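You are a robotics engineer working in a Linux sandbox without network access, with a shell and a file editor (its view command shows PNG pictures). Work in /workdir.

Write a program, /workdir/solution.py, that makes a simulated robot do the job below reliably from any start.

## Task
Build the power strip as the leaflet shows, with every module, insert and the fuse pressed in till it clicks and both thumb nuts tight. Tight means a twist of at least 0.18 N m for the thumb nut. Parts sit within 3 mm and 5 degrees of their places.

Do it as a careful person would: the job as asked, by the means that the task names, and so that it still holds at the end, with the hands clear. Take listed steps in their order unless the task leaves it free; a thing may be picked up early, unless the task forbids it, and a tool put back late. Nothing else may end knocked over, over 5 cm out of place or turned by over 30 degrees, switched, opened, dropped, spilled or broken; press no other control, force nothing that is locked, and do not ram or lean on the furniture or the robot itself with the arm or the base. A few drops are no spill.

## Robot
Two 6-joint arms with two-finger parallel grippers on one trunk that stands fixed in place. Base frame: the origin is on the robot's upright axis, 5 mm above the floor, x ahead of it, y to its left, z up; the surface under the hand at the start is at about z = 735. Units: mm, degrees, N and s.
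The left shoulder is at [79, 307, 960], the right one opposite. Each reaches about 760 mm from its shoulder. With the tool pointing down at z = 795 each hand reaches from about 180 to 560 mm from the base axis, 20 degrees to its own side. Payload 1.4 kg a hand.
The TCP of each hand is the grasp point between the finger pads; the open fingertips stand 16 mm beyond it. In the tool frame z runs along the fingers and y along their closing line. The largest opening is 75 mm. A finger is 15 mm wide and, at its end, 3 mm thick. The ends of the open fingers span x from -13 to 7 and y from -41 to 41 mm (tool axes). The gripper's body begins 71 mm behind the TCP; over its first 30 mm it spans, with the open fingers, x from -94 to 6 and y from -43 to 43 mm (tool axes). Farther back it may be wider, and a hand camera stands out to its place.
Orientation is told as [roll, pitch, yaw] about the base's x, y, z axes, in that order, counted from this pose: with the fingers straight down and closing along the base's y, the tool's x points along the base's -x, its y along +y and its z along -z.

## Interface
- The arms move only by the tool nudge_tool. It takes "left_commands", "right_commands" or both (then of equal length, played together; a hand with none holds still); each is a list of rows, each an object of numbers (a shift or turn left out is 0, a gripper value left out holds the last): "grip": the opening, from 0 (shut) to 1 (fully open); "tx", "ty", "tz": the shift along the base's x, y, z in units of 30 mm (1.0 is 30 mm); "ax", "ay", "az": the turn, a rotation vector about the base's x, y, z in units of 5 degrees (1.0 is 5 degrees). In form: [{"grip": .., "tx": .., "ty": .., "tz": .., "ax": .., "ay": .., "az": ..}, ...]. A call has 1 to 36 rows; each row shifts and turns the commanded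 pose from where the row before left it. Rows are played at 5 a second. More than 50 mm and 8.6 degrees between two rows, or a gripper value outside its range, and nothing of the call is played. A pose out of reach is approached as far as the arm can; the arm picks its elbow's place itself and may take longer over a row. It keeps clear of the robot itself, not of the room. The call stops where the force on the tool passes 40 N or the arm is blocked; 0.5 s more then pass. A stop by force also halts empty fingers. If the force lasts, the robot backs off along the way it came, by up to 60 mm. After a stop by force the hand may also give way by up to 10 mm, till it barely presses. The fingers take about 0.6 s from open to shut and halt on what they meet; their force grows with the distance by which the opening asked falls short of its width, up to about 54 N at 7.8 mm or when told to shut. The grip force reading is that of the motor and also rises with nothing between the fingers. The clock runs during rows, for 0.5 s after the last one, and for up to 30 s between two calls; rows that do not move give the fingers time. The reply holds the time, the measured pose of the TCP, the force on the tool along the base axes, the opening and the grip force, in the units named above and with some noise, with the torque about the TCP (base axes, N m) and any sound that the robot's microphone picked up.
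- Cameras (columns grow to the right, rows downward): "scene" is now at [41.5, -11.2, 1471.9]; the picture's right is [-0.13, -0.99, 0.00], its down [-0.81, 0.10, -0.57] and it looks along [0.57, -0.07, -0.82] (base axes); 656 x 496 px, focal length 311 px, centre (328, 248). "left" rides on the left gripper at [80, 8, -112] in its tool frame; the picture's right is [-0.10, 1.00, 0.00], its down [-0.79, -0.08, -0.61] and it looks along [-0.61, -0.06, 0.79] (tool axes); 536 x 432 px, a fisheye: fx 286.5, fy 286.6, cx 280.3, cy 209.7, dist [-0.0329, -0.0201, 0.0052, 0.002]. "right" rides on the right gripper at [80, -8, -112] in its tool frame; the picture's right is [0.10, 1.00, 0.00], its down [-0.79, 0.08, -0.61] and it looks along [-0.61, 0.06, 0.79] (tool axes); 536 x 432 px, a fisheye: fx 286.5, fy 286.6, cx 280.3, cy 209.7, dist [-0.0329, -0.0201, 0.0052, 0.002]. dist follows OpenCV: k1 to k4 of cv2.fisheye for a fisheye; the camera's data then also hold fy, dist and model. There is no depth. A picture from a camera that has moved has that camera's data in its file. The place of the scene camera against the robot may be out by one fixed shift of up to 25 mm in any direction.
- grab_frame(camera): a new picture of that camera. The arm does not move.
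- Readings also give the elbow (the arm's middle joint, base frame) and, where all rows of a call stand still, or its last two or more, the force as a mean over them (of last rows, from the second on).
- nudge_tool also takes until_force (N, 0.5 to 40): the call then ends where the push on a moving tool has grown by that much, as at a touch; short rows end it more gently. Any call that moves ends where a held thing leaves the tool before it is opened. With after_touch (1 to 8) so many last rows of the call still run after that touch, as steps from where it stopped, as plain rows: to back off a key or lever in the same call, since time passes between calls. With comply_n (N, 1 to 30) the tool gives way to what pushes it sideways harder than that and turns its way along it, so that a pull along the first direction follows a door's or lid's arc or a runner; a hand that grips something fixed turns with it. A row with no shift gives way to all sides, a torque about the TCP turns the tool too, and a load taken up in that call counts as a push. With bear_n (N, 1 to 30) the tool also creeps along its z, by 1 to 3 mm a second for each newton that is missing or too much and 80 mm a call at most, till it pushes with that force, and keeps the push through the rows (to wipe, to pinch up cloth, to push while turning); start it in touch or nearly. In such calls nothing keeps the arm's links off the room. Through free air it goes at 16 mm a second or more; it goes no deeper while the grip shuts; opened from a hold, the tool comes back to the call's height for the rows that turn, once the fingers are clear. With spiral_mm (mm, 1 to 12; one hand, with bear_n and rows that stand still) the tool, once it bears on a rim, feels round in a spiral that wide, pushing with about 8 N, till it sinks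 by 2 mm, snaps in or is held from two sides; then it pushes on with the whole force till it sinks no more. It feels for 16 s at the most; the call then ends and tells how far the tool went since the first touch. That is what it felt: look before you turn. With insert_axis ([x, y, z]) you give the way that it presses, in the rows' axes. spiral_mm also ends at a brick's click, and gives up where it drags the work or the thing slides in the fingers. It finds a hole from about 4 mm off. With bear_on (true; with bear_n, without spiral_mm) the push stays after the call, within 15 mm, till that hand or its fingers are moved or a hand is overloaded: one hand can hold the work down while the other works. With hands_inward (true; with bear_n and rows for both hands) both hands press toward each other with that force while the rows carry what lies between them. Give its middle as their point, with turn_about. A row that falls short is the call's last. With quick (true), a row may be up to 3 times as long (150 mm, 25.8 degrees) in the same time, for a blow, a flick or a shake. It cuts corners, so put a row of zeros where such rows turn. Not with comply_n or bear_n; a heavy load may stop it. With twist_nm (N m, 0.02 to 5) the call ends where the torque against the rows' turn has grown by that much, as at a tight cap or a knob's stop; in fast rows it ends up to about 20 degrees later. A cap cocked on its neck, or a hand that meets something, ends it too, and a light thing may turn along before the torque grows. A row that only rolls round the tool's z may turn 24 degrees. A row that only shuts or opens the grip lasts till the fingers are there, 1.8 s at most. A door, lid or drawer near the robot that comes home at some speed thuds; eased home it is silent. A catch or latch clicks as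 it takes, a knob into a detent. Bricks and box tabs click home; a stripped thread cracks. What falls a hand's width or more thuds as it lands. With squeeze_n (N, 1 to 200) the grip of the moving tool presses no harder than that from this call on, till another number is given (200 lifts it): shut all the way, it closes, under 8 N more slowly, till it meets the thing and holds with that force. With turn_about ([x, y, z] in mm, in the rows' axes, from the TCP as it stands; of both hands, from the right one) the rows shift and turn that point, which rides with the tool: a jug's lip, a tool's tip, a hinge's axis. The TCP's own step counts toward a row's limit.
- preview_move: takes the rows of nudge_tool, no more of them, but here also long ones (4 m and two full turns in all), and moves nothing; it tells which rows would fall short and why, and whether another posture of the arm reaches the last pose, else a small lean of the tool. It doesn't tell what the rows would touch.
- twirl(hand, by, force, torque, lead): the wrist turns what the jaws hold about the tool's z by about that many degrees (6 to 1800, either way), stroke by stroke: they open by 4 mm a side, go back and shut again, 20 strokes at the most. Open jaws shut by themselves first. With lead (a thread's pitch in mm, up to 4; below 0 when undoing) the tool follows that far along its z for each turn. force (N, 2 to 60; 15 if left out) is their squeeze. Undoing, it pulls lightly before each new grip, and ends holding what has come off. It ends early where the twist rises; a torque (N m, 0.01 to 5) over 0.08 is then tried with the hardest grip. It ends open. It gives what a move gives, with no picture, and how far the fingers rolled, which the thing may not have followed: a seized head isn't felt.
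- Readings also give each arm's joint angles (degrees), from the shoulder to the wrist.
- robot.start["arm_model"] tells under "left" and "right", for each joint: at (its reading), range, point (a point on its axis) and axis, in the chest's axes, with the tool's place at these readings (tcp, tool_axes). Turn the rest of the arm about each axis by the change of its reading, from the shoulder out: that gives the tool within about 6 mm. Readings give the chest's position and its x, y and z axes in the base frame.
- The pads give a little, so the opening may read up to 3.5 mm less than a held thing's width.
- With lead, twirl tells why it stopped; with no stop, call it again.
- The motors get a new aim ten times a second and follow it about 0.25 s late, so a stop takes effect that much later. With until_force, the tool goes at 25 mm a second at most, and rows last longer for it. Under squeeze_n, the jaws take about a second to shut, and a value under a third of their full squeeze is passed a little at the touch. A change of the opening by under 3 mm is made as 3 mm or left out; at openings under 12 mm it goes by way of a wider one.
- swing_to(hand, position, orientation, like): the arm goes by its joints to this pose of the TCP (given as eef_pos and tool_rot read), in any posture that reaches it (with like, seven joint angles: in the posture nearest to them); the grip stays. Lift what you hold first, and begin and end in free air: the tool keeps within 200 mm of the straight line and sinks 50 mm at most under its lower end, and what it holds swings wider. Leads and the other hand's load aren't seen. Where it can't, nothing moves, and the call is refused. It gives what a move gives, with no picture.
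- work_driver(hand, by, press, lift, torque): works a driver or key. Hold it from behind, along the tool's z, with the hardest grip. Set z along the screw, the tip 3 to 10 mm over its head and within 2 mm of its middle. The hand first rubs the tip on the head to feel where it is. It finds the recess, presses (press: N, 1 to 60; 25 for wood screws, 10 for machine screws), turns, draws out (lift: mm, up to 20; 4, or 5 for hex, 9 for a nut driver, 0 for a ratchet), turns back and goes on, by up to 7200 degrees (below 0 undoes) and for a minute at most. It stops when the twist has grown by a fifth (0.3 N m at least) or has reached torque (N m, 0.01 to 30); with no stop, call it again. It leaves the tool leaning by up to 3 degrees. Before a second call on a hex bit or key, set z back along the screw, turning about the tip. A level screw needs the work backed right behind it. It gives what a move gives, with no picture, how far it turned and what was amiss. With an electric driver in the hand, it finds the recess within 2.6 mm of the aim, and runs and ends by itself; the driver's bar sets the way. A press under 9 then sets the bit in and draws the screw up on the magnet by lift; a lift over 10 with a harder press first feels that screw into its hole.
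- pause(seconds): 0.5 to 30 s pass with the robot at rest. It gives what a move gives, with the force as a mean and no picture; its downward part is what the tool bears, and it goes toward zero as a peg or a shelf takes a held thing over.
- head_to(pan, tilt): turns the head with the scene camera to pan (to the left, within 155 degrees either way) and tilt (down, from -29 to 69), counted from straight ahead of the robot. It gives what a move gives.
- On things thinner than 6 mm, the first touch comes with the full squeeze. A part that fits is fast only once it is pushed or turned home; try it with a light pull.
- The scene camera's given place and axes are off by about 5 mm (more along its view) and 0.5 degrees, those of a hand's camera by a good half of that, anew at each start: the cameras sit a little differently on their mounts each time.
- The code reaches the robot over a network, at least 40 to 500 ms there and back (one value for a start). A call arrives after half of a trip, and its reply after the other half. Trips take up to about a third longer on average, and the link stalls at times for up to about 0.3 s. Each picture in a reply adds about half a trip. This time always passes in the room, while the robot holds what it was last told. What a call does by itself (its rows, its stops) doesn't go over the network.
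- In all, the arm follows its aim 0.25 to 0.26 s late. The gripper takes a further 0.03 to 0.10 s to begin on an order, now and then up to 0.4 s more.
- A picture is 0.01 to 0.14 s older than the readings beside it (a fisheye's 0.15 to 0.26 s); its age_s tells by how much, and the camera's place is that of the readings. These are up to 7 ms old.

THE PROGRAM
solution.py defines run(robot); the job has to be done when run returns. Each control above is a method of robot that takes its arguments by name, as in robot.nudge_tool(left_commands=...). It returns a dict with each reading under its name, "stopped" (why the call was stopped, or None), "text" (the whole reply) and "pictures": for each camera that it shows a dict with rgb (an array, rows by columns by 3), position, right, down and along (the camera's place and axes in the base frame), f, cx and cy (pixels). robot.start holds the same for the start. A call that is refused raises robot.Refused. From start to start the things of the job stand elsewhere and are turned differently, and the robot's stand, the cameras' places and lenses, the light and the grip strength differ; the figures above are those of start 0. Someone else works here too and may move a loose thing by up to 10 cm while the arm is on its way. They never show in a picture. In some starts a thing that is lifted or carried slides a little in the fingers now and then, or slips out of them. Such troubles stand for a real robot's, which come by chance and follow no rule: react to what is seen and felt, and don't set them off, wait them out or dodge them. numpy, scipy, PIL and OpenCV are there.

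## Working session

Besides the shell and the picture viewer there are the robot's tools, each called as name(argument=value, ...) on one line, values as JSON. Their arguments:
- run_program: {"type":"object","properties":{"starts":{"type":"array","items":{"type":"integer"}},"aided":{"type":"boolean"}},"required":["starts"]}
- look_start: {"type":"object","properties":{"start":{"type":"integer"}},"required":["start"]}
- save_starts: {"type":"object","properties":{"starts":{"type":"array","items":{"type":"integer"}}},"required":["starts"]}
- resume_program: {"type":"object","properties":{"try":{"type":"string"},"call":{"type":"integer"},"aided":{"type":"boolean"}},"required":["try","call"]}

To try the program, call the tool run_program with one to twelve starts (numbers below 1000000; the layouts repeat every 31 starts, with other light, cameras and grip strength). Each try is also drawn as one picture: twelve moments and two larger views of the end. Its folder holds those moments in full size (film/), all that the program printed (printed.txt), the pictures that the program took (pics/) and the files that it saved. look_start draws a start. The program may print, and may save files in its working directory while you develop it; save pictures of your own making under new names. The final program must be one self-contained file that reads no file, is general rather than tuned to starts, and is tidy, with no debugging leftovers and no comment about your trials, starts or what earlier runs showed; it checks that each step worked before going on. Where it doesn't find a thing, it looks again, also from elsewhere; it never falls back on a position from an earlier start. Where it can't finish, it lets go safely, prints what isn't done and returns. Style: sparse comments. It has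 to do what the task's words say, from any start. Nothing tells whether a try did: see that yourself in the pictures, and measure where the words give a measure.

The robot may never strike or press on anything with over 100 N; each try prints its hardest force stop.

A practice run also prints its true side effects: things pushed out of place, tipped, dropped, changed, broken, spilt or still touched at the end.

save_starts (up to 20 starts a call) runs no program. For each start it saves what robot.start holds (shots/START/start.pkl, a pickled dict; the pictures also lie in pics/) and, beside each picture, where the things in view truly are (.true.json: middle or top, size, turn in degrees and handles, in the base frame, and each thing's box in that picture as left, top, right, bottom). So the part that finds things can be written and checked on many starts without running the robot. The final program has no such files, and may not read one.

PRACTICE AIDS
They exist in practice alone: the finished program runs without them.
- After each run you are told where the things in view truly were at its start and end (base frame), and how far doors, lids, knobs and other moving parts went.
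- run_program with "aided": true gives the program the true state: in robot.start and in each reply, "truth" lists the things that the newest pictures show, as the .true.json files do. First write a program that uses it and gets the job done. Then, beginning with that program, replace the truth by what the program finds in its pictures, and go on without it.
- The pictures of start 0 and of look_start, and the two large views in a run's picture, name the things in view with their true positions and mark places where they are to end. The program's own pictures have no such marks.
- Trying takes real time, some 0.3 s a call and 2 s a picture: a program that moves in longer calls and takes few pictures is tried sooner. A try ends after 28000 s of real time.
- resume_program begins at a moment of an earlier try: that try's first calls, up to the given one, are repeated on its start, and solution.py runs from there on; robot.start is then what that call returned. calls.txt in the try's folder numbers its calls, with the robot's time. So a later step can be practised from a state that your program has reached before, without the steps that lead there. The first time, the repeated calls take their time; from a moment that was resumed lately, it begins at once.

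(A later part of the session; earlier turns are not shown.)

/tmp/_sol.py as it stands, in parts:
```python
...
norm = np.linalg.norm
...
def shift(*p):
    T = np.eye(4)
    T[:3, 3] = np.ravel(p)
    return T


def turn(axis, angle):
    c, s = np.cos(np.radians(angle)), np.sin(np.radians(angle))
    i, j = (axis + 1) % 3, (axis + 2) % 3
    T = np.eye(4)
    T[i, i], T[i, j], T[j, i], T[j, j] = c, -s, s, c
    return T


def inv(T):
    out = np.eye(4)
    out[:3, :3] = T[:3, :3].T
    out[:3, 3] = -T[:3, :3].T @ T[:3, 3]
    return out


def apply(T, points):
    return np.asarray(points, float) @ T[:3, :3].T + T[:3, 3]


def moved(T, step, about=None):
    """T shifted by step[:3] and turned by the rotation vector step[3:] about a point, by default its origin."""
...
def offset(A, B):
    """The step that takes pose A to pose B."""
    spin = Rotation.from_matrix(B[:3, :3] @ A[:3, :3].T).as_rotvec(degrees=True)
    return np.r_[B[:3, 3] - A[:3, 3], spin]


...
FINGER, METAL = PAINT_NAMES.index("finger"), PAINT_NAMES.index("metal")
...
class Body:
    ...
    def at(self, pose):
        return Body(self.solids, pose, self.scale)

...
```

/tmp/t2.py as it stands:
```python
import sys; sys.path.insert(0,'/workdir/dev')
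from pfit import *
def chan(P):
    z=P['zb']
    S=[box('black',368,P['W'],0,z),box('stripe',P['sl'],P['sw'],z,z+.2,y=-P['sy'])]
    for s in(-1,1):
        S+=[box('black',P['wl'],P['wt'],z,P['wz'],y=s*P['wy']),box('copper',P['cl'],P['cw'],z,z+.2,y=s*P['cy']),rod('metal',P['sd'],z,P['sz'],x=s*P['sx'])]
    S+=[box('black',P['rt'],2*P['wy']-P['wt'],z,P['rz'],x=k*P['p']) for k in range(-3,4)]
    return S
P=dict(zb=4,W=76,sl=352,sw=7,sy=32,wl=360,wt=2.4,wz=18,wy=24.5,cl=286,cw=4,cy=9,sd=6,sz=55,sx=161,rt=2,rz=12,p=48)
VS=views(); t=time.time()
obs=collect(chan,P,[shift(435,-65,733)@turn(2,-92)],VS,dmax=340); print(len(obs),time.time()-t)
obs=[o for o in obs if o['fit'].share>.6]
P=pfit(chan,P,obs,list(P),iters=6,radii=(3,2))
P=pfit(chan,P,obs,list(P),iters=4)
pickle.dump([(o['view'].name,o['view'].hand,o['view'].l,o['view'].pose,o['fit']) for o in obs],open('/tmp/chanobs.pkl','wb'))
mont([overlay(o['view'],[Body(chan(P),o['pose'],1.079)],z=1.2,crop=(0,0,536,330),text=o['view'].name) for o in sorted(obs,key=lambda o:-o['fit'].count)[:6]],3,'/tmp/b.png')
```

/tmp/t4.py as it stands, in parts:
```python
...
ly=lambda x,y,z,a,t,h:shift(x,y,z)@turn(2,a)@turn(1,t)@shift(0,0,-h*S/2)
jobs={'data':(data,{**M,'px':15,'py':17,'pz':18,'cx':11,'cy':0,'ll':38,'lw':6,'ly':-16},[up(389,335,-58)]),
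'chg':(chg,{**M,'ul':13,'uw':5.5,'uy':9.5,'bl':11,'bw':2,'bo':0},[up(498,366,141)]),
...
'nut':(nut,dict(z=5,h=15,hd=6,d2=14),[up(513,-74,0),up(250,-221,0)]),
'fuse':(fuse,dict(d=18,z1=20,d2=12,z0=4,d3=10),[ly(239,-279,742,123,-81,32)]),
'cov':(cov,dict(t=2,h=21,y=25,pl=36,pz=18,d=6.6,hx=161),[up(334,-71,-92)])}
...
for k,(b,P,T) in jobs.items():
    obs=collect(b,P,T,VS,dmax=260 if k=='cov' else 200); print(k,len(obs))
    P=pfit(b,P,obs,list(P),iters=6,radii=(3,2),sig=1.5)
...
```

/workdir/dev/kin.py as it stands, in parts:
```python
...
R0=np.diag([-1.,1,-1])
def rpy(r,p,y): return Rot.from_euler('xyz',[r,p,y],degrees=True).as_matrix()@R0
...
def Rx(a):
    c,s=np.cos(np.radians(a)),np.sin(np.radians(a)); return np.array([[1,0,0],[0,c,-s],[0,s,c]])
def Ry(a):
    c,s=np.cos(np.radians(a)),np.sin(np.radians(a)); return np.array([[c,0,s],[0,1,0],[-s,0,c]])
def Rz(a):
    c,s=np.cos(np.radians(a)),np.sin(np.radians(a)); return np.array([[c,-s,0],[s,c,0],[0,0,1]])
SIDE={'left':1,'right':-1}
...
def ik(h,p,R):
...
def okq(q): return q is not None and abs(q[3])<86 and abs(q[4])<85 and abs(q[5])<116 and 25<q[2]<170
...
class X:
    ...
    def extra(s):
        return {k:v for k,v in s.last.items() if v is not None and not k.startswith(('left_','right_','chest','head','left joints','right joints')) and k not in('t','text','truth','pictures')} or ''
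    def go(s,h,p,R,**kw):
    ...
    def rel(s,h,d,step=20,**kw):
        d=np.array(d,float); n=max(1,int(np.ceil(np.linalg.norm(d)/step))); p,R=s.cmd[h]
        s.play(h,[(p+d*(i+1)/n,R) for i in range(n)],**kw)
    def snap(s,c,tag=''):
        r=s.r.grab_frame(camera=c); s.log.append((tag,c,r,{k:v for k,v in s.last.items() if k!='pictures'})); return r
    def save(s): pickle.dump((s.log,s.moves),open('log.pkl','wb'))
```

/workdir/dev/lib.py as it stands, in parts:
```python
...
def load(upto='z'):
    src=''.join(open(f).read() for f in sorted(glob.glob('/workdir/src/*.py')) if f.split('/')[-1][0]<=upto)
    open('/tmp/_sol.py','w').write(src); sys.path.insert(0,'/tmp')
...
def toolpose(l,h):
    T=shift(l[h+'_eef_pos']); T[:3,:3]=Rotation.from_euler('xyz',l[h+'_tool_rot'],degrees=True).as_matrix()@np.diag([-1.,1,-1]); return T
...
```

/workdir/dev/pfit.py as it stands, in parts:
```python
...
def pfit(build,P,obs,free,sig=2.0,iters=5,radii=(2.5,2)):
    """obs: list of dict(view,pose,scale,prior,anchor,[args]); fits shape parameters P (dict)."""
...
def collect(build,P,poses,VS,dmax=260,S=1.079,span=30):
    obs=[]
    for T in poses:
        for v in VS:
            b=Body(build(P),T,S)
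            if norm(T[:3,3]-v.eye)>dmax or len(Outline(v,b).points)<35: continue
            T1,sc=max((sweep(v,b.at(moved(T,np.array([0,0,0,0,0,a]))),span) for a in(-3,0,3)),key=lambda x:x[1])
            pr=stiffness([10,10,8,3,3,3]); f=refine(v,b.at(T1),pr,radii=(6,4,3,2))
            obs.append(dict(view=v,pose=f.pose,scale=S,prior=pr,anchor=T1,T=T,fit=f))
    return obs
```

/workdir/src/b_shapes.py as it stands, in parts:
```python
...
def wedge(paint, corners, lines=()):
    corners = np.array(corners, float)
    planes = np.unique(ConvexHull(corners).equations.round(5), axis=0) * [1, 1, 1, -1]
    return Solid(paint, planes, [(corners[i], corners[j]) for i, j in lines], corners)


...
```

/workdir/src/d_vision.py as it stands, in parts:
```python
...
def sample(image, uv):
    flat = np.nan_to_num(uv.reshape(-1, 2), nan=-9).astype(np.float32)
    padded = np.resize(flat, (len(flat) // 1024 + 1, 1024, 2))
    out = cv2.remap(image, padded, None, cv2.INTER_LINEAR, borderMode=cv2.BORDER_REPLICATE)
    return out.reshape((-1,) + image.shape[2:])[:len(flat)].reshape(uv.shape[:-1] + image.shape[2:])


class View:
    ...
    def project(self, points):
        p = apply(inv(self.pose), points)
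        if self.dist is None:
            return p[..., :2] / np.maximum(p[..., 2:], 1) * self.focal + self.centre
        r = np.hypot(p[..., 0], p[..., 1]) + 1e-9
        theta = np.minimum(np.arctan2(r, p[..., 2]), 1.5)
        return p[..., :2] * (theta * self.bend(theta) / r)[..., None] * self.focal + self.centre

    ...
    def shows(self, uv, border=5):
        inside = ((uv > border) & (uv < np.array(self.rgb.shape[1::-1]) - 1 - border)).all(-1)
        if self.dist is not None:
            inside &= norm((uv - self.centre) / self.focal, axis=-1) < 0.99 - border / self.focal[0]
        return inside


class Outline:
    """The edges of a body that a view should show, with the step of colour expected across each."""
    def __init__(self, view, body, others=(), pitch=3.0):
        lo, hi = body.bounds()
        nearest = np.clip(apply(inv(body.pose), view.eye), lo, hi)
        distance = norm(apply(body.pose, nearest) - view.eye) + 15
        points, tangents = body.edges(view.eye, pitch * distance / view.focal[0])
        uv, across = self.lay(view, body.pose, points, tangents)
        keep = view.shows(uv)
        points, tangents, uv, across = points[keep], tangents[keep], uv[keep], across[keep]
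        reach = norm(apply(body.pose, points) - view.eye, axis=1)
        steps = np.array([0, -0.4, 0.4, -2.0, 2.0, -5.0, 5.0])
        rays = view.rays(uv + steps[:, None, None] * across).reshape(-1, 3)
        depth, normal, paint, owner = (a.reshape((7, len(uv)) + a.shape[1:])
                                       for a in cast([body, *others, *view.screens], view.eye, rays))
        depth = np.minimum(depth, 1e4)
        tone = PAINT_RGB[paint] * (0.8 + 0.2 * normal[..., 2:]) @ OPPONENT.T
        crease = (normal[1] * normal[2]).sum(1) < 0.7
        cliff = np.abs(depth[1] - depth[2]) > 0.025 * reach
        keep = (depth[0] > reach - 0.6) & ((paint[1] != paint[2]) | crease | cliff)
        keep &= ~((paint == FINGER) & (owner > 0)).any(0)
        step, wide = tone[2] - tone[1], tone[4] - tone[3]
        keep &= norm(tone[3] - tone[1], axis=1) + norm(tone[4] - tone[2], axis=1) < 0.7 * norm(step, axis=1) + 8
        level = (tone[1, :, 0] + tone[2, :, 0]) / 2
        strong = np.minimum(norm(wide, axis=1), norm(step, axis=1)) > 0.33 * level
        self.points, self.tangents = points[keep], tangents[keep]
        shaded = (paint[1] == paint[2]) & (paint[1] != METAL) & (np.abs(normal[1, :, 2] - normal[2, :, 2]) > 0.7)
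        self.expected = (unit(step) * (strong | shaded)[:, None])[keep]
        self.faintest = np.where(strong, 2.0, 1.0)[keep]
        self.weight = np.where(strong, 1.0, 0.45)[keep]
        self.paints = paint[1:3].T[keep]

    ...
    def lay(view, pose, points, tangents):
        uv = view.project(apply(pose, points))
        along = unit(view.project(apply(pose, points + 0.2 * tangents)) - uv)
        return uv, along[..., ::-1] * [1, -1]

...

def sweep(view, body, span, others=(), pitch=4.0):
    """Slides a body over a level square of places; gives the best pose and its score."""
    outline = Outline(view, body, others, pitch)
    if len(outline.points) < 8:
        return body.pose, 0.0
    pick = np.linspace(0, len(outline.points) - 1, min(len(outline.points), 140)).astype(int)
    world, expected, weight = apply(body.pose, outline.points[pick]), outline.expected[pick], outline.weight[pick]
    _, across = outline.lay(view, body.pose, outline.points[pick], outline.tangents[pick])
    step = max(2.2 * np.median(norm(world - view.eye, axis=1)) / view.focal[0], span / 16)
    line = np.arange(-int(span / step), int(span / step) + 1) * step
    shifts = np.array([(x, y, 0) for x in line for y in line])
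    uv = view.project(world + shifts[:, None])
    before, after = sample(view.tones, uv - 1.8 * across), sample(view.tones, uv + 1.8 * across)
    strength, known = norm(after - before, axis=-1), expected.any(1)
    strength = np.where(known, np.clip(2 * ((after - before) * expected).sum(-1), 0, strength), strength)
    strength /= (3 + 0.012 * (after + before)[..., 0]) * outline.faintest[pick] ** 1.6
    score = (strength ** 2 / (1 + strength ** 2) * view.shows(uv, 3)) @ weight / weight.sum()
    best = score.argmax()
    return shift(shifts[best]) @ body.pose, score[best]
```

View /tmp/a.png

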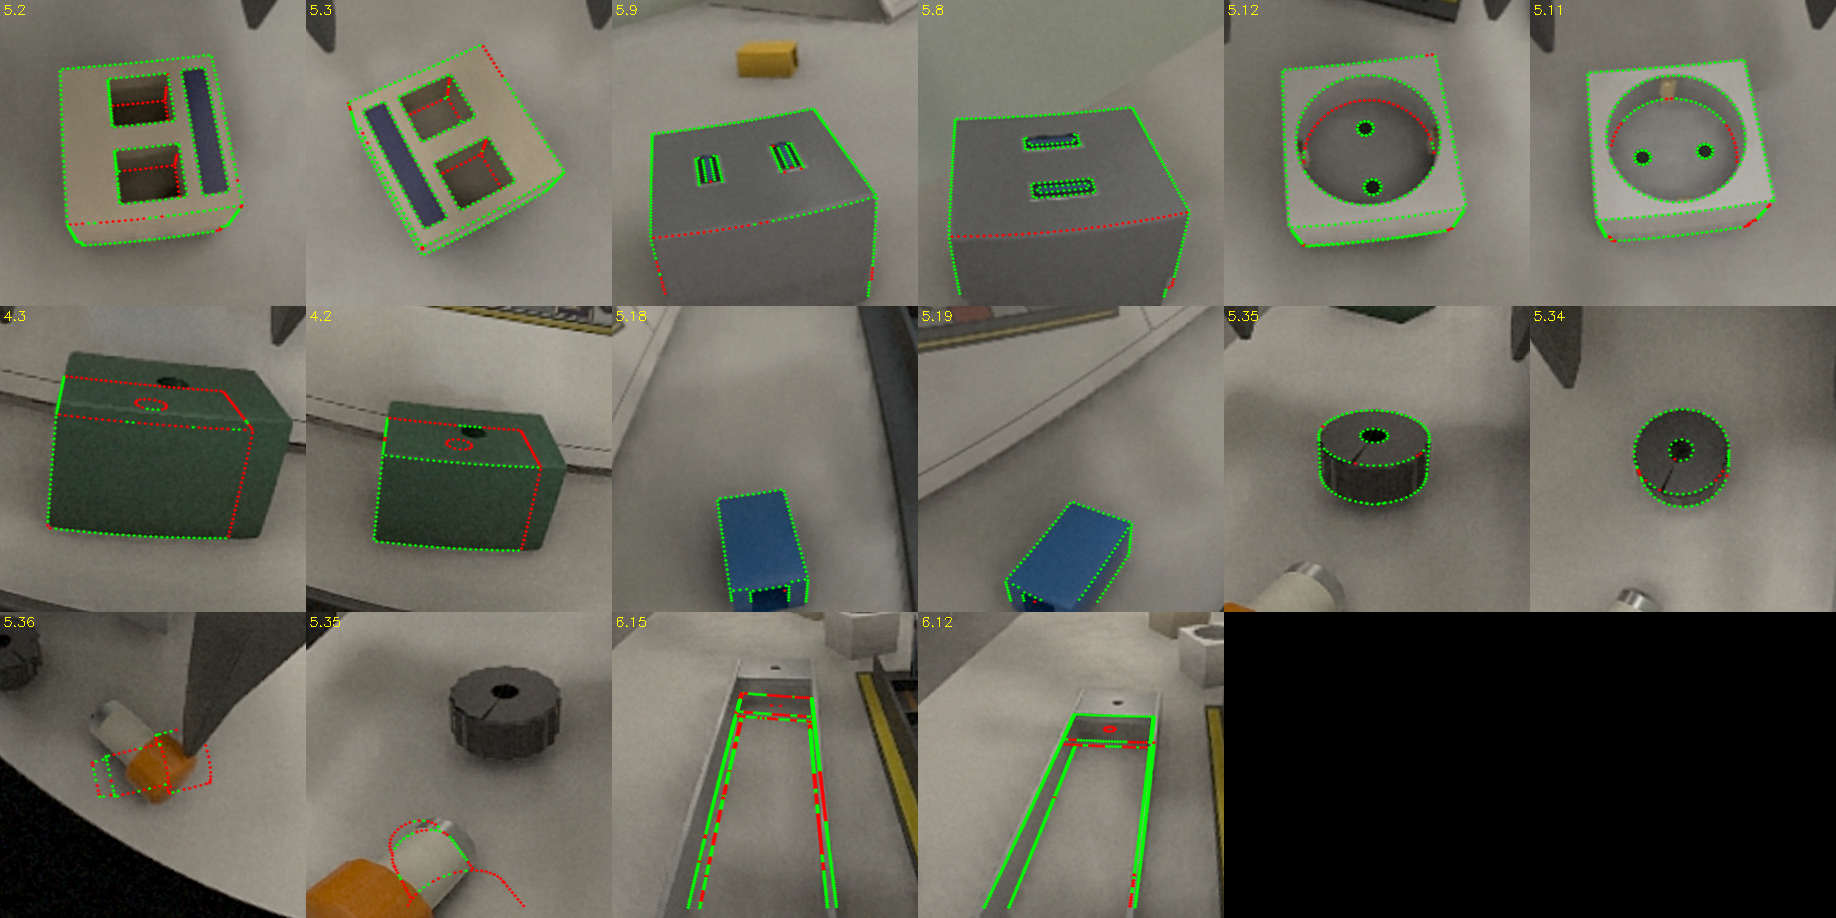

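```bash
cd /workdir; python3 - <<'EOF'
p='src/d_vision.py'; s=open(p).read()
a=s.index("        crease = (normal[1]"); b=s.index("        self.points, self.tangents = points[keep]")
s=s[:a]+"""
        def differ(i, j):
            return (paint[i] != paint[j]) | ((normal[i] * normal[j]).sum(1) < 0.7)

        step, wide = tone[2] - tone[1], tone[4] - tone[3]
        strong = np.minimum(norm(wide, axis=1), norm(step, axis=1)) > 0.165 * (tone[1] + tone[2])[:, 0]
        shaded = (paint[1] == paint[2]) & (paint[1] != METAL) & (np.abs(normal[1, :, 2] - normal[2, :, 2]) > 0.7)
        cliff = np.abs(depth[1] - depth[2]) > 0.08 * reach
        keep = (depth[0] > reach - 0.6) & (differ(1, 2) | cliff) & ~((paint == FINGER) & (owner > 0)).any(0)
        keep &= norm(tone[3] - tone[1], axis=1) + norm(tone[4] - tone[2], axis=1) < 0.7 * norm(step, axis=1) + 8
        keep &= strong | ~(differ(1, 3) | differ(2, 4))
"""+s[b:]
s=s.replace("""        shaded = (paint[1] == paint[2]) & (paint[1] != METAL) & (np.abs(normal[1, :, 2] - normal[2, :, 2]) > 0.7)
        self.expected""","        self.expected")
a=s.index("def sweep(")
s=s[:a]+'''def sweep(view, body, span, others=(), heights=(0,), turns=(0,), grain=2.2):
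    """Slides a body over a square of places, in steps of so many pixels; gives the best pose and its score."""
    outline = Outline(view, body, others, pitch=4.0)
    if len(outline.points) < 8:
        return body.pose, 0.0
    pick = np.linspace(0, len(outline.points) - 1, min(len(outline.points), 120)).astype(int)
    expected, weight, known = outline.expected[pick], outline.weight[pick], outline.expected[pick].any(1)
    middle = np.median(apply(body.pose, outline.points[pick]), axis=0)
    step = max(grain * norm(middle - view.eye) / view.focal[0], span / 14)
    line = np.arange(-int(span / step), int(span / step) + 1) * step
    shifts = np.array([(x, y, z) for x in line for y in line for z in heights], np.float32)
    reach = 0.8 * step * view.focal[0] / norm(middle - view.eye)
    best = body.pose, 0.0
    for a in turns:
        pose = moved(body.pose, np.array([0, 0, 0, 0, 0, a]), middle)
        _, across = outline.lay(view, pose, outline.points[pick], outline.tangents[pick])
        uv = view.project(apply(pose, outline.points[pick]) + shifts[:, None])
        before, after = sample(view.tones, uv - reach * across), sample(view.tones, uv + reach * across)
        strength = norm(after - before, axis=-1)
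        strength = np.where(known, np.clip(2 * ((after - before) * expected).sum(-1), 0, strength), strength)
        strength /= (3 + 0.012 * (after + before)[..., 0]) * outline.faintest[pick] ** 1.6
        score = (strength ** 2 / (1 + strength ** 2) * view.shows(uv, 3)) @ weight / weight.sum()
        if score.max() > best[1]:
            best = shift(shifts[score.argmax()]) @ pose, score.max()
    return best


'''
open(p,'w').write(s)
p='dev/pfit.py'; s=open(p).read()
s=s.replace("max((sweep(v,b.at(moved(T,np.array([0,0,0,0,0,a]))),span) for a in(-3,0,3)),key=lambda x:x[1])","sweep(v,b,span,heights=(-12,-6,0,6,12,18),turns=(-3,0,3),grain=4)")
open(p,'w').write(s)
EOF
python3 /tmp/t2.py | grep -v share
python3 - <<'EOF'
s=open('/tmp/t4.py').read()
s=s.replace("ly(239,-279,742,123,-81,32)","ly(239,-279,742,84,-81,32)").replace("dmax=260 if k=='cov' else 200); print","dmax=330 if k=='cov' else 230); obs=[o for o in obs if o['fit'].share>.45]; print").replace("'pz':18,'cx'","'pz':16,'cx'").replace("    ims+=[","    if k in('eb','fuse','cov','fm','red'): ims+=[").replace("[:2]]","[:3]]")
open('/tmp/t4.py','w').write(s)
EOF
python3 /tmp/t4.py
cat > /tmp/t5.py <<'EOF'
import sys; sys.path.insert(0,'/workdir/dev')
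from lib import *
import kin
T=shift(435.3,-65,733)@turn(2,-92)
for n,h,l,C,f in pickle.load(open('/tmp/chanobs.pkl','rb')):
    if f.share<.75: continue
    P=toolpose(l,h); off=shift({'left':(2.4,1.7,-.6),'right':(1.5,-.6,-2.3)}[h])
    Tt=T@inv(f.pose)@P@off
    q=kin.ik(h,P[:3,3],P[:3,:3]); qt=kin.ik(h,Tt[:3,3],Tt[:3,:3])
    print(n,h[0],q.round(0),offset(P,Tt).round(1),None if qt is None else (qt-q).round(1))
EOF
python3 /tmp/t5.py
```

```text
28 11.929267644882202
zb=3.62(0.06) W=75.62(0.05) sl=352.66(0.19) sw=7.22(0.02) sy=32.44(0.02) wl=359.85(0.18) wt=2.43(0.02) wz=17.16(0.07) wy=24.42(0.02) cl=286.58(0.41) cw=4.27(0.02) cy=9.00(0.01) sd=5.29(0.07) sz=53.59(0.25) sx=162.09(0.06) rt=1.70(0.07) rz=12.05(0.08) p=48.09(0.02)
zb=3.61(0.06) W=75.59(0.05) sl=352.68(0.19) sw=7.22(0.02) sy=32.42(0.02) wl=359.85(0.18) wt=2.43(0.02) wz=17.14(0.07) wy=24.40(0.02) cl=286.53(0.40) cw=4.27(0.02) cy=8.99(0.01) sd=5.32(0.07) sz=52.91(0.22) sx=162.17(0.06) rt=1.80(0.07) rz=12.06(0.08) p=48.08(0.02)
data 10
share [0.9  0.85 0.86 0.86 0.91 0.86 0.93 0.94 0.79 0.93]
w=44.71(0.17) fz=10.62(0.88) h=35.99(0.39) fl=44.76(0.36) fw=44.52(0.34) px=15.43(0.10) py=17.34(0.11) pz=16.51(0.58) cx=11.17(0.05) cy=0.14(0.07) ll=38.57(0.18) lw=7.05(0.06) ly=-16.05(0.08)
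chg 8
share [0.88 0.87 0.8  0.71 0.85 0.92 0.91 0.71]
w=44.76(0.15) fz=11.16(0.64) h=36.04(0.37) fl=44.48(0.27) fw=44.72(0.26) ul=13.02(0.16) uw=5.04(0.09) uy=9.13(0.04) bl=10.83(0.31) bw=1.85(0.09) bo=0.01(0.05)
white 9
share [0.95 0.93 0.88 0.92 0.9  0.72 0.83 0.9  0.95]
w=44.95(0.17) fz=10.14(1.37) h=35.92(0.37) fl=44.97(0.36) fw=44.79(0.43) d=38.56(0.12) z=19.78(0.36) hd=4.87(0.09) hx=9.60(0.07)
red 1
share [0.96]
w=45.52(0.27) fz=10.10(1.44) h=36.35(1.06) fl=46.24(0.70) fw=44.55(0.68) d=39.08(0.23) z=20.04(1.02) hd=4.99(0.19) hx=9.71(0.14)
fm 1
share [0.91]
w=45.89(0.27) fz=10.31(1.42) h=35.65(1.29) fl=45.00(1.50) fw=45.32(0.55) d=12.59(0.27)
eb 5
share [0.96 0.97 0.89 0.95 0.93]
l=29.75(0.19) h=29.27(0.12) d=6.83(0.16) x=0.81(0.15)
blue 4
share [0.93 1.   0.99 0.95]
x=14.42(0.27) y=16.84(0.20) hx=10.95(0.78) hy=8.55(0.28) ox=0.69(0.49) oy=0.01(0.14)
nut 9
share [0.92 0.9  0.87 0.92 0.99 0.91 0.9  0.93 0.95]
z=4.43(0.49) h=14.11(0.49) hd=6.06(0.14) d2=13.16(1.22)
fuse 4
share [0.53 0.65 0.44 0.83]
d=18.15(0.33) z1=20.16(0.21) d2=11.80(0.27) z0=3.84(0.30) d3=9.79(0.60)
cov 20
share [1.   0.69 0.58 0.91 0.88 0.56 0.77 0.71 0.74 0.82 0.77 0.5  0.95 0.65 0.68 0.74 0.63 0.68 0.78 0.7 ]
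t=2.09(0.05) h=20.51(0.22) y=24.89(0.11) pl=35.46(0.20) pz=16.35(0.25) d=6.84(0.21) hx=161.98(0.17)
4.1 r [ 38.   7. 131.  -5.  30.  25.] [ 10.7  39.2 -21.1  -5.5   4.3   0.8] [  4.3  11.8 -13.1   9.1   3.5   1.8]
4.10 r [12. 48. 63. 67.  0. 12.] [-4.7 -5.4 -2.3 -2.5  5.   1.9] [ 0.1  5.4 -8.4  8.3  1.4 -1.7]
4.11 r [12. 53. 64. 63. -0. 12.] [ -5.4 -15.1  -1.4  -2.5   5.    1.9] [-1.   4.6 -7.2  8.   1.5 -2.8]
4.12 r [26. 67. 38. 75. -0. 27.] [ -9.8 -17.3  -2.1  -3.6   4.7   1.3] [-0.7  5.2 -8.7  9.3  1.3 -2. ]
4.13 r [ 28.  41.  86.  55.   1. -61.] [  5.6 -10.6  -5.   -3.7   5.4   1.8] [-1.2  6.5 -9.1  9.1  1.  -2.9]
5.10 l [-11.  52.  69.  58.   1. -11.] [ 0.4  0.5 -1.6 -3.  -3.  -1.3] [ 0.8 -3.4  6.4 -6.5  2.5  2. ]
5.11 l [ -9.  42.  87.  50.   0. -31.] [ 0.  -1.1 -0.4 -2.7 -3.  -1.6] [ 0.6 -2.7  4.7 -5.4  2.3  2.1]
5.13 l [-22.  20. 131.  -8. -29. -35.] [-3.  -3.9  3.8 -1.6 -1.9 -2.5] [ 0.  -2.   3.3 -4.4  2.1  1.7]
5.18 l [-23.  55.  67.  39.  24.  51.] [ 0.  -0.5  2.  -2.9 -2.  -1.5] [ 0.7 -2.4  5.  -5.   2.6  1.5]
5.19 l [-23.  53.  72.  25.   9.  15.] [-2.1 -0.4  3.5 -2.3 -2.3 -2.2] [ 0.5 -2.8  5.5 -5.4  2.5  1.7]
5.20 l [-23.  59.  49.  73.   0. -23.] [-2.1 -1.  -2.7 -3.5 -2.5 -1.2] [ 0.5 -5.4 10.5 -8.6  2.3  1.6]
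5.21 l [-36.  49.  64.  66.   0.  53.] [-3.  -6.1 -3.5 -3.6 -1.2 -1.1] [-0.1 -3.2  6.1 -6.   2.2  0.9]
5.22 l [-19.  31. 102.  32.  37.  66.] [ 0.5 -2.   5.4 -2.9 -2.5 -1.6] [ 0.6 -1.6  2.5 -2.9  2.6  2. ]
5.23 l [-24.  21. 122.  -1.  13.  17.] [-3.9 -6.   6.5 -1.9 -3.2 -2.2] [-0.5 -2.1  3.5 -4.8  1.5  1.1]
5.24 l [-33.  22. 119.   3. -20. -27.] [-3.8 -3.   3.9 -2.1 -1.4 -2.4] [ 0.1 -2.2  3.3 -4.   2.3  1.5]
5.25 l [-28.  38.  90.  52.  -0. -28.] [-1.7 -4.1 -1.2 -3.5 -1.7 -1.5] [ 0.2 -2.4  4.1 -4.8  2.4  1.6]
5.26 l [-45.  37.  96.  47.  -0.  45.] [-3.9 -7.4 -3.9 -3.8 -0.7 -1.1] [-0.3 -2.   3.8 -4.9  2.2  0.7]
5.27 l [-26.  21. 132.   3.  39.  55.] [-2.7 -4.   5.9 -3.1 -3.  -1.9] [ 0.1 -1.8  3.2 -4.5  2.2  1.5]
5.33 r [ 10.  23. 128.  28.   0.  10.] [ 2.7 -4.1 -1.9 -2.3  5.1  2. ] [ 0.2  5.1 -6.2  6.5  1.4 -1.8]
5.34 r [ 40.  15. 141.  23.   0. -49.] [ 10.2 -13.8  -4.5  -4.7   3.5   2. ] [-2.7  5.4 -4.8  5.   1.7 -4.6]
6.12 r [ 26.  10. 120.  22. -43. -52.] [  7.4  42.3 -18.3  -4.2   3.1   0.9] [ 6.3  9.4 -9.5  1.4  4.3  5.2]
6.13 r [ 24.  31.  89.  54. -49. -83.] [  5.1  -6.7 -11.7  -3.6   3.8   1.7] [-0.5  6.5 -8.5  9.5  1.6 -3.5]
6.14 r [ 14.  14.  96.  56. -49. -71.] [  1.9  -2.9 -14.3  -3.    3.9   1.5] [ 0.2  5.2 -4.9  6.   1.7 -2.5]
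6.15 r [ 22.   6. 131.  11. -41. -46.] [  7.7  33.  -19.9  -3.7   3.4   0.9] [ 5.6  8.6 -7.4  0.9  4.1  4. ]
```

View /tmp/a.png

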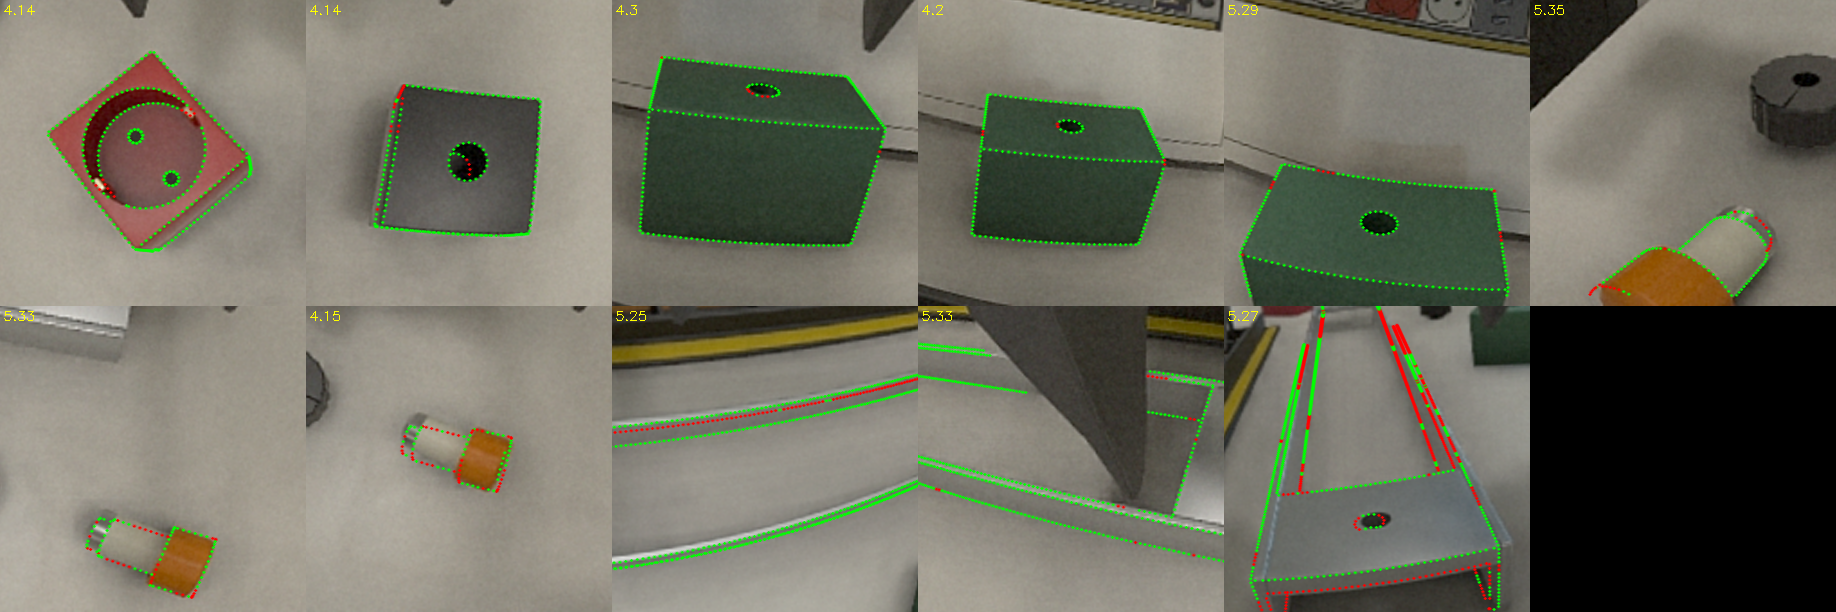

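```bash
cd /workdir; cat > src/c_parts.py <<'EOF'
# ---------------------------------------------------------------- the kit, at nominal size
# Each part has its origin under its middle. On the strip x runs from the fuse to the data module,
# and the yellow stripe lies towards -y.

FLOOR, WALL_TOP, STUD_TOP, STUD_X, BAY = 3.7, 17.2, 55.0, 162.1, 48.05
MODULE_H, BLOCK_H, INSERT_H, FUSE_H, NUT_H, COVER_H, PLATE = 36.0, 30.0, 29.0, 32.0, 15.0, 20.7, 4.0
POCKET_X = 11.15


def module(paint, *holes):
    return [box(paint, 47, 45, 11, MODULE_H, holes=holes), box(paint, 44.8, 44.9, 0, 11)]


def mains(paint):
    return module(paint, rod(paint, 38.7, 20, MODULE_H)) + [rod("hole", 4.9, 20, 20.1, x=x) for x in (-9.6, 9.6)]


def insert(paint):
    return [box(paint, 14.6, 16.6, 0, INSERT_H, holes=[box("hole", 11, 8.6, 19, INSERT_H)])]


SHAPES = {
    "channel": [box("black", 368, 75.7, 0, FLOOR), box("stripe", 352.7, 7.2, FLOOR, FLOOR + 0.1, y=-32.4)]
    + [box("black", 1.9, 46.4, FLOOR, 12, x=k * BAY) for k in range(-3, 4)]
    + [solid for s in (-1, 1) for solid in (
        box("black", 360, 2.45, FLOOR, WALL_TOP, y=24.4 * s), box("copper", 287, 4.25, FLOOR, FLOOR + 0.1, y=9 * s),
        rod("metal", 5.6, FLOOR, STUD_TOP, x=STUD_X * s))],
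    "cover": [solid for s in (-1, 1) for solid in (
        box("metal", 360, 2.2, 0, COVER_H, y=24.9 * s),
        box("metal", 35.5, 47.6, COVER_H - PLATE, COVER_H, x=162.25 * s,
            holes=[rod("hole", 6.9, COVER_H - PLATE, COVER_H, x=STUD_X * s)]))],
    "fuse module": module("dark", rod("hole", 12.6, 16, MODULE_H)),
    "white module": mains("white"),
    "red module": mains("red"),
    "charger": module("grey") + [solid for y in (-9.1, 9.1) for solid in (
        box("hole", 13, 5, MODULE_H, MODULE_H + 0.1, y=y), box("blue", 10.8, 1.9, MODULE_H, MODULE_H + 0.2, y=y))],
    "data module": module("beige", *(box("beige", 15.4, 17.4, 16, MODULE_H, x=POCKET_X * s) for s in (-1, 1)))
    + [box("label", 38.6, 7, MODULE_H, MODULE_H + 0.2, y=-16.1)],
    "end block": [box("green", 30, 45, 0, BLOCK_H, holes=[rod("hole", 6.8, 0, BLOCK_H)])],
    "blue insert": insert("blue"),
    "yellow insert": insert("yellow"),
    "fuse": [rod("orange", 18, 20, FUSE_H), rod("cream", 11.8, 4, 20), rod("metal", 10, 0, 4)],
    "nut": [rod("dark", 24.2, 5, NUT_H, holes=[rod("hole", 6, 5, NUT_H)]), rod("dark", 13, 0, 5)],
}


def finger_solids(gap):
    """The gripper as its own camera sees it, in the tool frame."""
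    tip = [(7, 0, 15), (7, 2.5, 15), (-5, 0, 15), (-5, 2.5, 15), (7, 0.3, -10), (7, 7, -10), (-26, 0.3, -10), (-26, 7, -10)]
    root = tip[4:] + [(7, 27, -52), (7, 27, -71), (7, 3, -71), (-60, 1, -50), (-94, 1, -63), (-94, 27, -63), (-94, 1, -71)]
    solids = [box("finger", 102, 90, -200, -64, x=-43)]
    for s in (-1, 1):
        for corners, lines in ((tip, [(0, 1), (0, 2), (1, 5), (2, 6)]), (root, [])):
            solids.append(wedge("finger", [(x, s * (gap / 2 + y), z) for x, y, z in corners], lines))
    return solids


EOF
cp dev/kin.py solution.py; cat >> solution.py <<'EOF'
def run(robot):
    x=X(robot); x.verbose=False; rng=np.random.default_rng(0)
    c=[t for t in robot.start['truth'] if t['name']=='module channel'][0]; print(c)
    pickle.dump(robot.start,open('start.pkl','wb'))
    x.go('right',[250,-480,980],rpy(0,0,-40))
    for h in SIDE:
        s=SIDE[h]; n=0
        while n<36:
            p=np.array(c['centre'])+[rng.uniform(-150,20),s*rng.uniform(0,230),rng.uniform(90,170)]
            R=Rz(-s*rng.uniform(-40,130))@Ry(-rng.uniform(-15,40))@Rx(rng.uniform(-15,15))@R0
            q=ik(h,p,R)
            if not okq(q) or abs(q[4])>45 or (p+R@[80,0,-112])[0]<270: continue
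            n+=1; x.go(h,p,R,still=3); x.snap(h,'cal')
            if x.extra(): print(x.extra())
            if n%4==0:
                x.rel(h,rng.normal(size=3)*10,still=3); x.snap(h,'cal2')
        x.go(h,[250,480*s,980],rpy(0,0,40*s))
    x.save()
EOF
```

```text
(no output)
```

run_program(starts=[2,5,14], aided=true)

```text
start 2: the program ran to its end; ended at 354 s after 183 calls; force stops 0; side effects: none; picture: runs/008_start2/film.png
truly, at the start (base frame, mm): module channel middle [435.0, -65.0, 763.0], turned -92.0 degrees; end block middle [237.0, -70.0, 750.0], turned -121.0 degrees; end block middle [520.0, -215.0, 750.0], turned 8.0 degrees; strip cover middle [334.0, -71.0, 745.0], turned -92.0 degrees; fuse module middle [379.0, -460.0, 753.0], turned 89.0 degrees; mains module middle [416.0, 206.0, 753.0], turned 113.0 degrees; mains module middle [381.0, -365.0, 753.0], turned -127.0 degrees; mains module middle [574.0, -387.0, 753.0], turned -44.0 degrees; charger module middle [498.0, 366.0, 753.0], turned 141.0 degrees; data module middle [389.0, 335.0, 753.0], turned -58.0 degrees; data insert middle [520.0, 107.0, 741.0], turned -79.0 degrees; data insert middle [601.0, 238.0, 741.0], turned 22.0 degrees; fuse carrier middle [239.0, -279.0, 742.0], turned 123.0 degrees; thumb nut middle [513.0, -74.0, 741.0], turned 145.0 degrees; thumb nut middle [250.0, -221.0, 741.0], turned -104.0 degrees; fuse block middle [287.0, -398.0, 744.0], turned -93.0 degrees
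truly, at the end (base frame, mm): module channel middle [435.0, -65.0, 763.0], turned -92.0 degrees; end block middle [237.0, -70.0, 750.0], turned -121.0 degrees; end block middle [520.0, -215.0, 750.0], turned 8.0 degrees; strip cover middle [334.0, -71.0, 745.0], turned -92.0 degrees; fuse module middle [379.0, -460.0, 753.0], turned 89.0 degrees; mains module middle [416.0, 206.0, 753.0], turned 113.0 degrees; mains module middle [381.0, -365.0, 753.0], turned -127.0 degrees; mains module middle [574.0, -387.0, 753.0], turned -44.0 degrees; charger module middle [498.0, 366.0, 753.0], turned 141.0 degrees; data module middle [389.0, 335.0, 753.0], turned -58.0 degrees; data insert middle [520.0, 107.0, 741.0], turned -79.0 degrees; data insert middle [601.0, 238.0, 741.0], turned 22.0 degrees; fuse carrier middle [239.0, -279.0, 742.0], turned 123.0 degrees; thumb nut middle [513.0, -74.0, 741.0], turned 145.0 degrees; thumb nut middle [250.0, -221.0, 741.0], turned -104.0 degrees; fuse block middle [287.0, -398.0, 744.0], turned -93.0 degrees
{'name': 'module channel', 'centre': [435.0, -65.0, 763.0], 'size': [397.0, 82.0, 59.0], 'yaw': -92.0, 'tilt': 0, 'foot_top_z': [733.0, 793.0]}

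start 5: the program ran to its end; ended at 302 s after 183 calls; force stops 0; side effects: none; picture: runs/008_start5/film.png
truly, at the start (base frame, mm): module channel middle [470.0, 6.0, 770.0], turned -106.0 degrees; end block middle [628.0, 205.0, 759.0], turned 176.0 degrees; end block middle [474.0, -218.0, 759.0], turned 55.0 degrees; strip cover middle [363.0, 28.0, 754.0], turned -108.0 degrees; fuse module middle [472.0, -301.0, 761.0], turned -18.0 degrees; mains module middle [543.0, 327.0, 761.0], turned -31.0 degrees; mains module middle [543.0, -159.0, 761.0], turned -125.0 degrees; mains module middle [380.0, -302.0, 761.0], turned -141.0 degrees; charger module middle [463.0, 306.0, 761.0], turned 86.0 degrees; data module middle [502.0, 431.0, 761.0], turned 151.0 degrees; data insert middle [390.0, 252.0, 751.0], turned 0.0 degrees; data insert middle [453.0, 232.0, 751.0], turned 56.0 degrees; fuse carrier middle [262.0, -211.0, 752.0], turned -141.0 degrees; thumb nut middle [323.0, -174.0, 752.0], turned 172.0 degrees; thumb nut middle [278.0, -44.0, 752.0], turned 167.0 degrees; fuse block middle [291.0, -310.0, 754.0], turned -103.0 degrees
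truly, at the end (base frame, mm): module channel middle [470.0, 6.0, 770.0], turned -106.0 degrees; end block middle [628.0, 205.0, 759.0], turned 176.0 degrees; end block middle [474.0, -218.0, 759.0], turned 55.0 degrees; strip cover middle [363.0, 28.0, 754.0], turned -108.0 degrees; fuse module middle [472.0, -301.0, 761.0], turned -18.0 degrees; mains module middle [543.0, 327.0, 761.0], turned -31.0 degrees; mains module middle [543.0, -159.0, 761.0], turned -125.0 degrees; mains module middle [380.0, -302.0, 761.0], turned -141.0 degrees; charger module middle [463.0, 306.0, 761.0], turned 86.0 degrees; data module middle [502.0, 431.0, 761.0], turned 151.0 degrees; data insert middle [390.0, 252.0, 751.0], turned 0.0 degrees; data insert middle [453.0, 232.0, 751.0], turned 56.0 degrees; fuse carrier middle [262.0, -211.0, 752.0], turned -141.0 degrees; thumb nut middle [323.0, -174.0, 752.0], turned 172.0 degrees; thumb nut middle [278.0, -44.0, 752.0], turned 167.0 degrees; visiting cards middle [252.0, -506.0, 754.0], turned -7.0 degrees
{'name': 'module channel', 'centre': [470.0, 6.0, 770.0], 'size': [345.0, 71.0, 52.0], 'yaw': -106.0, 'tilt': 0, 'foot_top_z': [745.0, 796.0]}

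start 14: the program ran to its end; ended at 333 s after 183 calls; force stops 0; side effects: none; picture: runs/008_start14/film.png
truly, at the start (base frame, mm): module channel middle [473.0, -47.0, 763.0], turned -90.0 degrees; end block middle [236.0, 289.0, 750.0], turned 77.0 degrees; end block middle [469.0, -456.0, 750.0], turned 54.0 degrees; strip cover middle [302.0, -32.0, 746.0], turned -94.0 degrees; fuse module middle [228.0, -292.0, 753.0], turned -103.0 degrees; mains module middle [277.0, 374.0, 753.0], turned 5.0 degrees; mains module middle [484.0, -330.0, 753.0], turned 21.0 degrees; mains module middle [218.0, -113.0, 753.0], turned -104.0 degrees; charger module middle [344.0, 238.0, 753.0], turned 3.0 degrees; data module middle [473.0, 189.0, 753.0], turned -96.0 degrees; data insert middle [383.0, -56.0, 743.0], turned -87.0 degrees; data insert middle [515.0, 319.0, 743.0], turned -60.0 degrees; fuse carrier middle [252.0, -468.0, 743.0], turned -52.0 degrees; thumb nut middle [424.0, 303.0, 743.0], turned -121.0 degrees; thumb nut middle [238.0, 32.0, 743.0], turned 172.0 degrees; fuse block middle [276.0, -374.0, 745.0], turned -95.0 degrees
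truly, at the end (base frame, mm): module channel middle [473.0, -47.0, 763.0], turned -90.0 degrees; end block middle [236.0, 289.0, 750.0], turned 77.0 degrees; end block middle [469.0, -456.0, 750.0], turned 54.0 degrees; strip cover middle [302.0, -32.0, 746.0], turned -94.0 degrees; fuse module middle [228.0, -292.0, 753.0], turned -103.0 degrees; mains module middle [277.0, 374.0, 753.0], turned 5.0 degrees; mains module middle [484.0, -330.0, 753.0], turned 21.0 degrees; mains module middle [218.0, -113.0, 753.0], turned -104.0 degrees; charger module middle [344.0, 238.0, 753.0], turned 3.0 degrees; data module middle [473.0, 189.0, 753.0], turned -96.0 degrees; data insert middle [383.0, -56.0, 743.0], turned -87.0 degrees; data insert middle [515.0, 319.0, 743.0], turned -60.0 degrees; fuse carrier middle [252.0, -468.0, 743.0], turned -52.0 degrees; thumb nut middle [424.0, 303.0, 743.0], turned -121.0 degrees; thumb nut middle [238.0, 32.0, 743.0], turned 172.0 degrees; visiting cards middle [264.0, -574.0, 745.0], turned 1.0 degrees
{'name': 'module channel', 'centre': [473.0, -47.0, 763.0], 'size': [363.0, 75.0, 54.0], 'yaw': -90.0, 'tilt': 0, 'foot_top_z': [736.0, 790.0]}
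```

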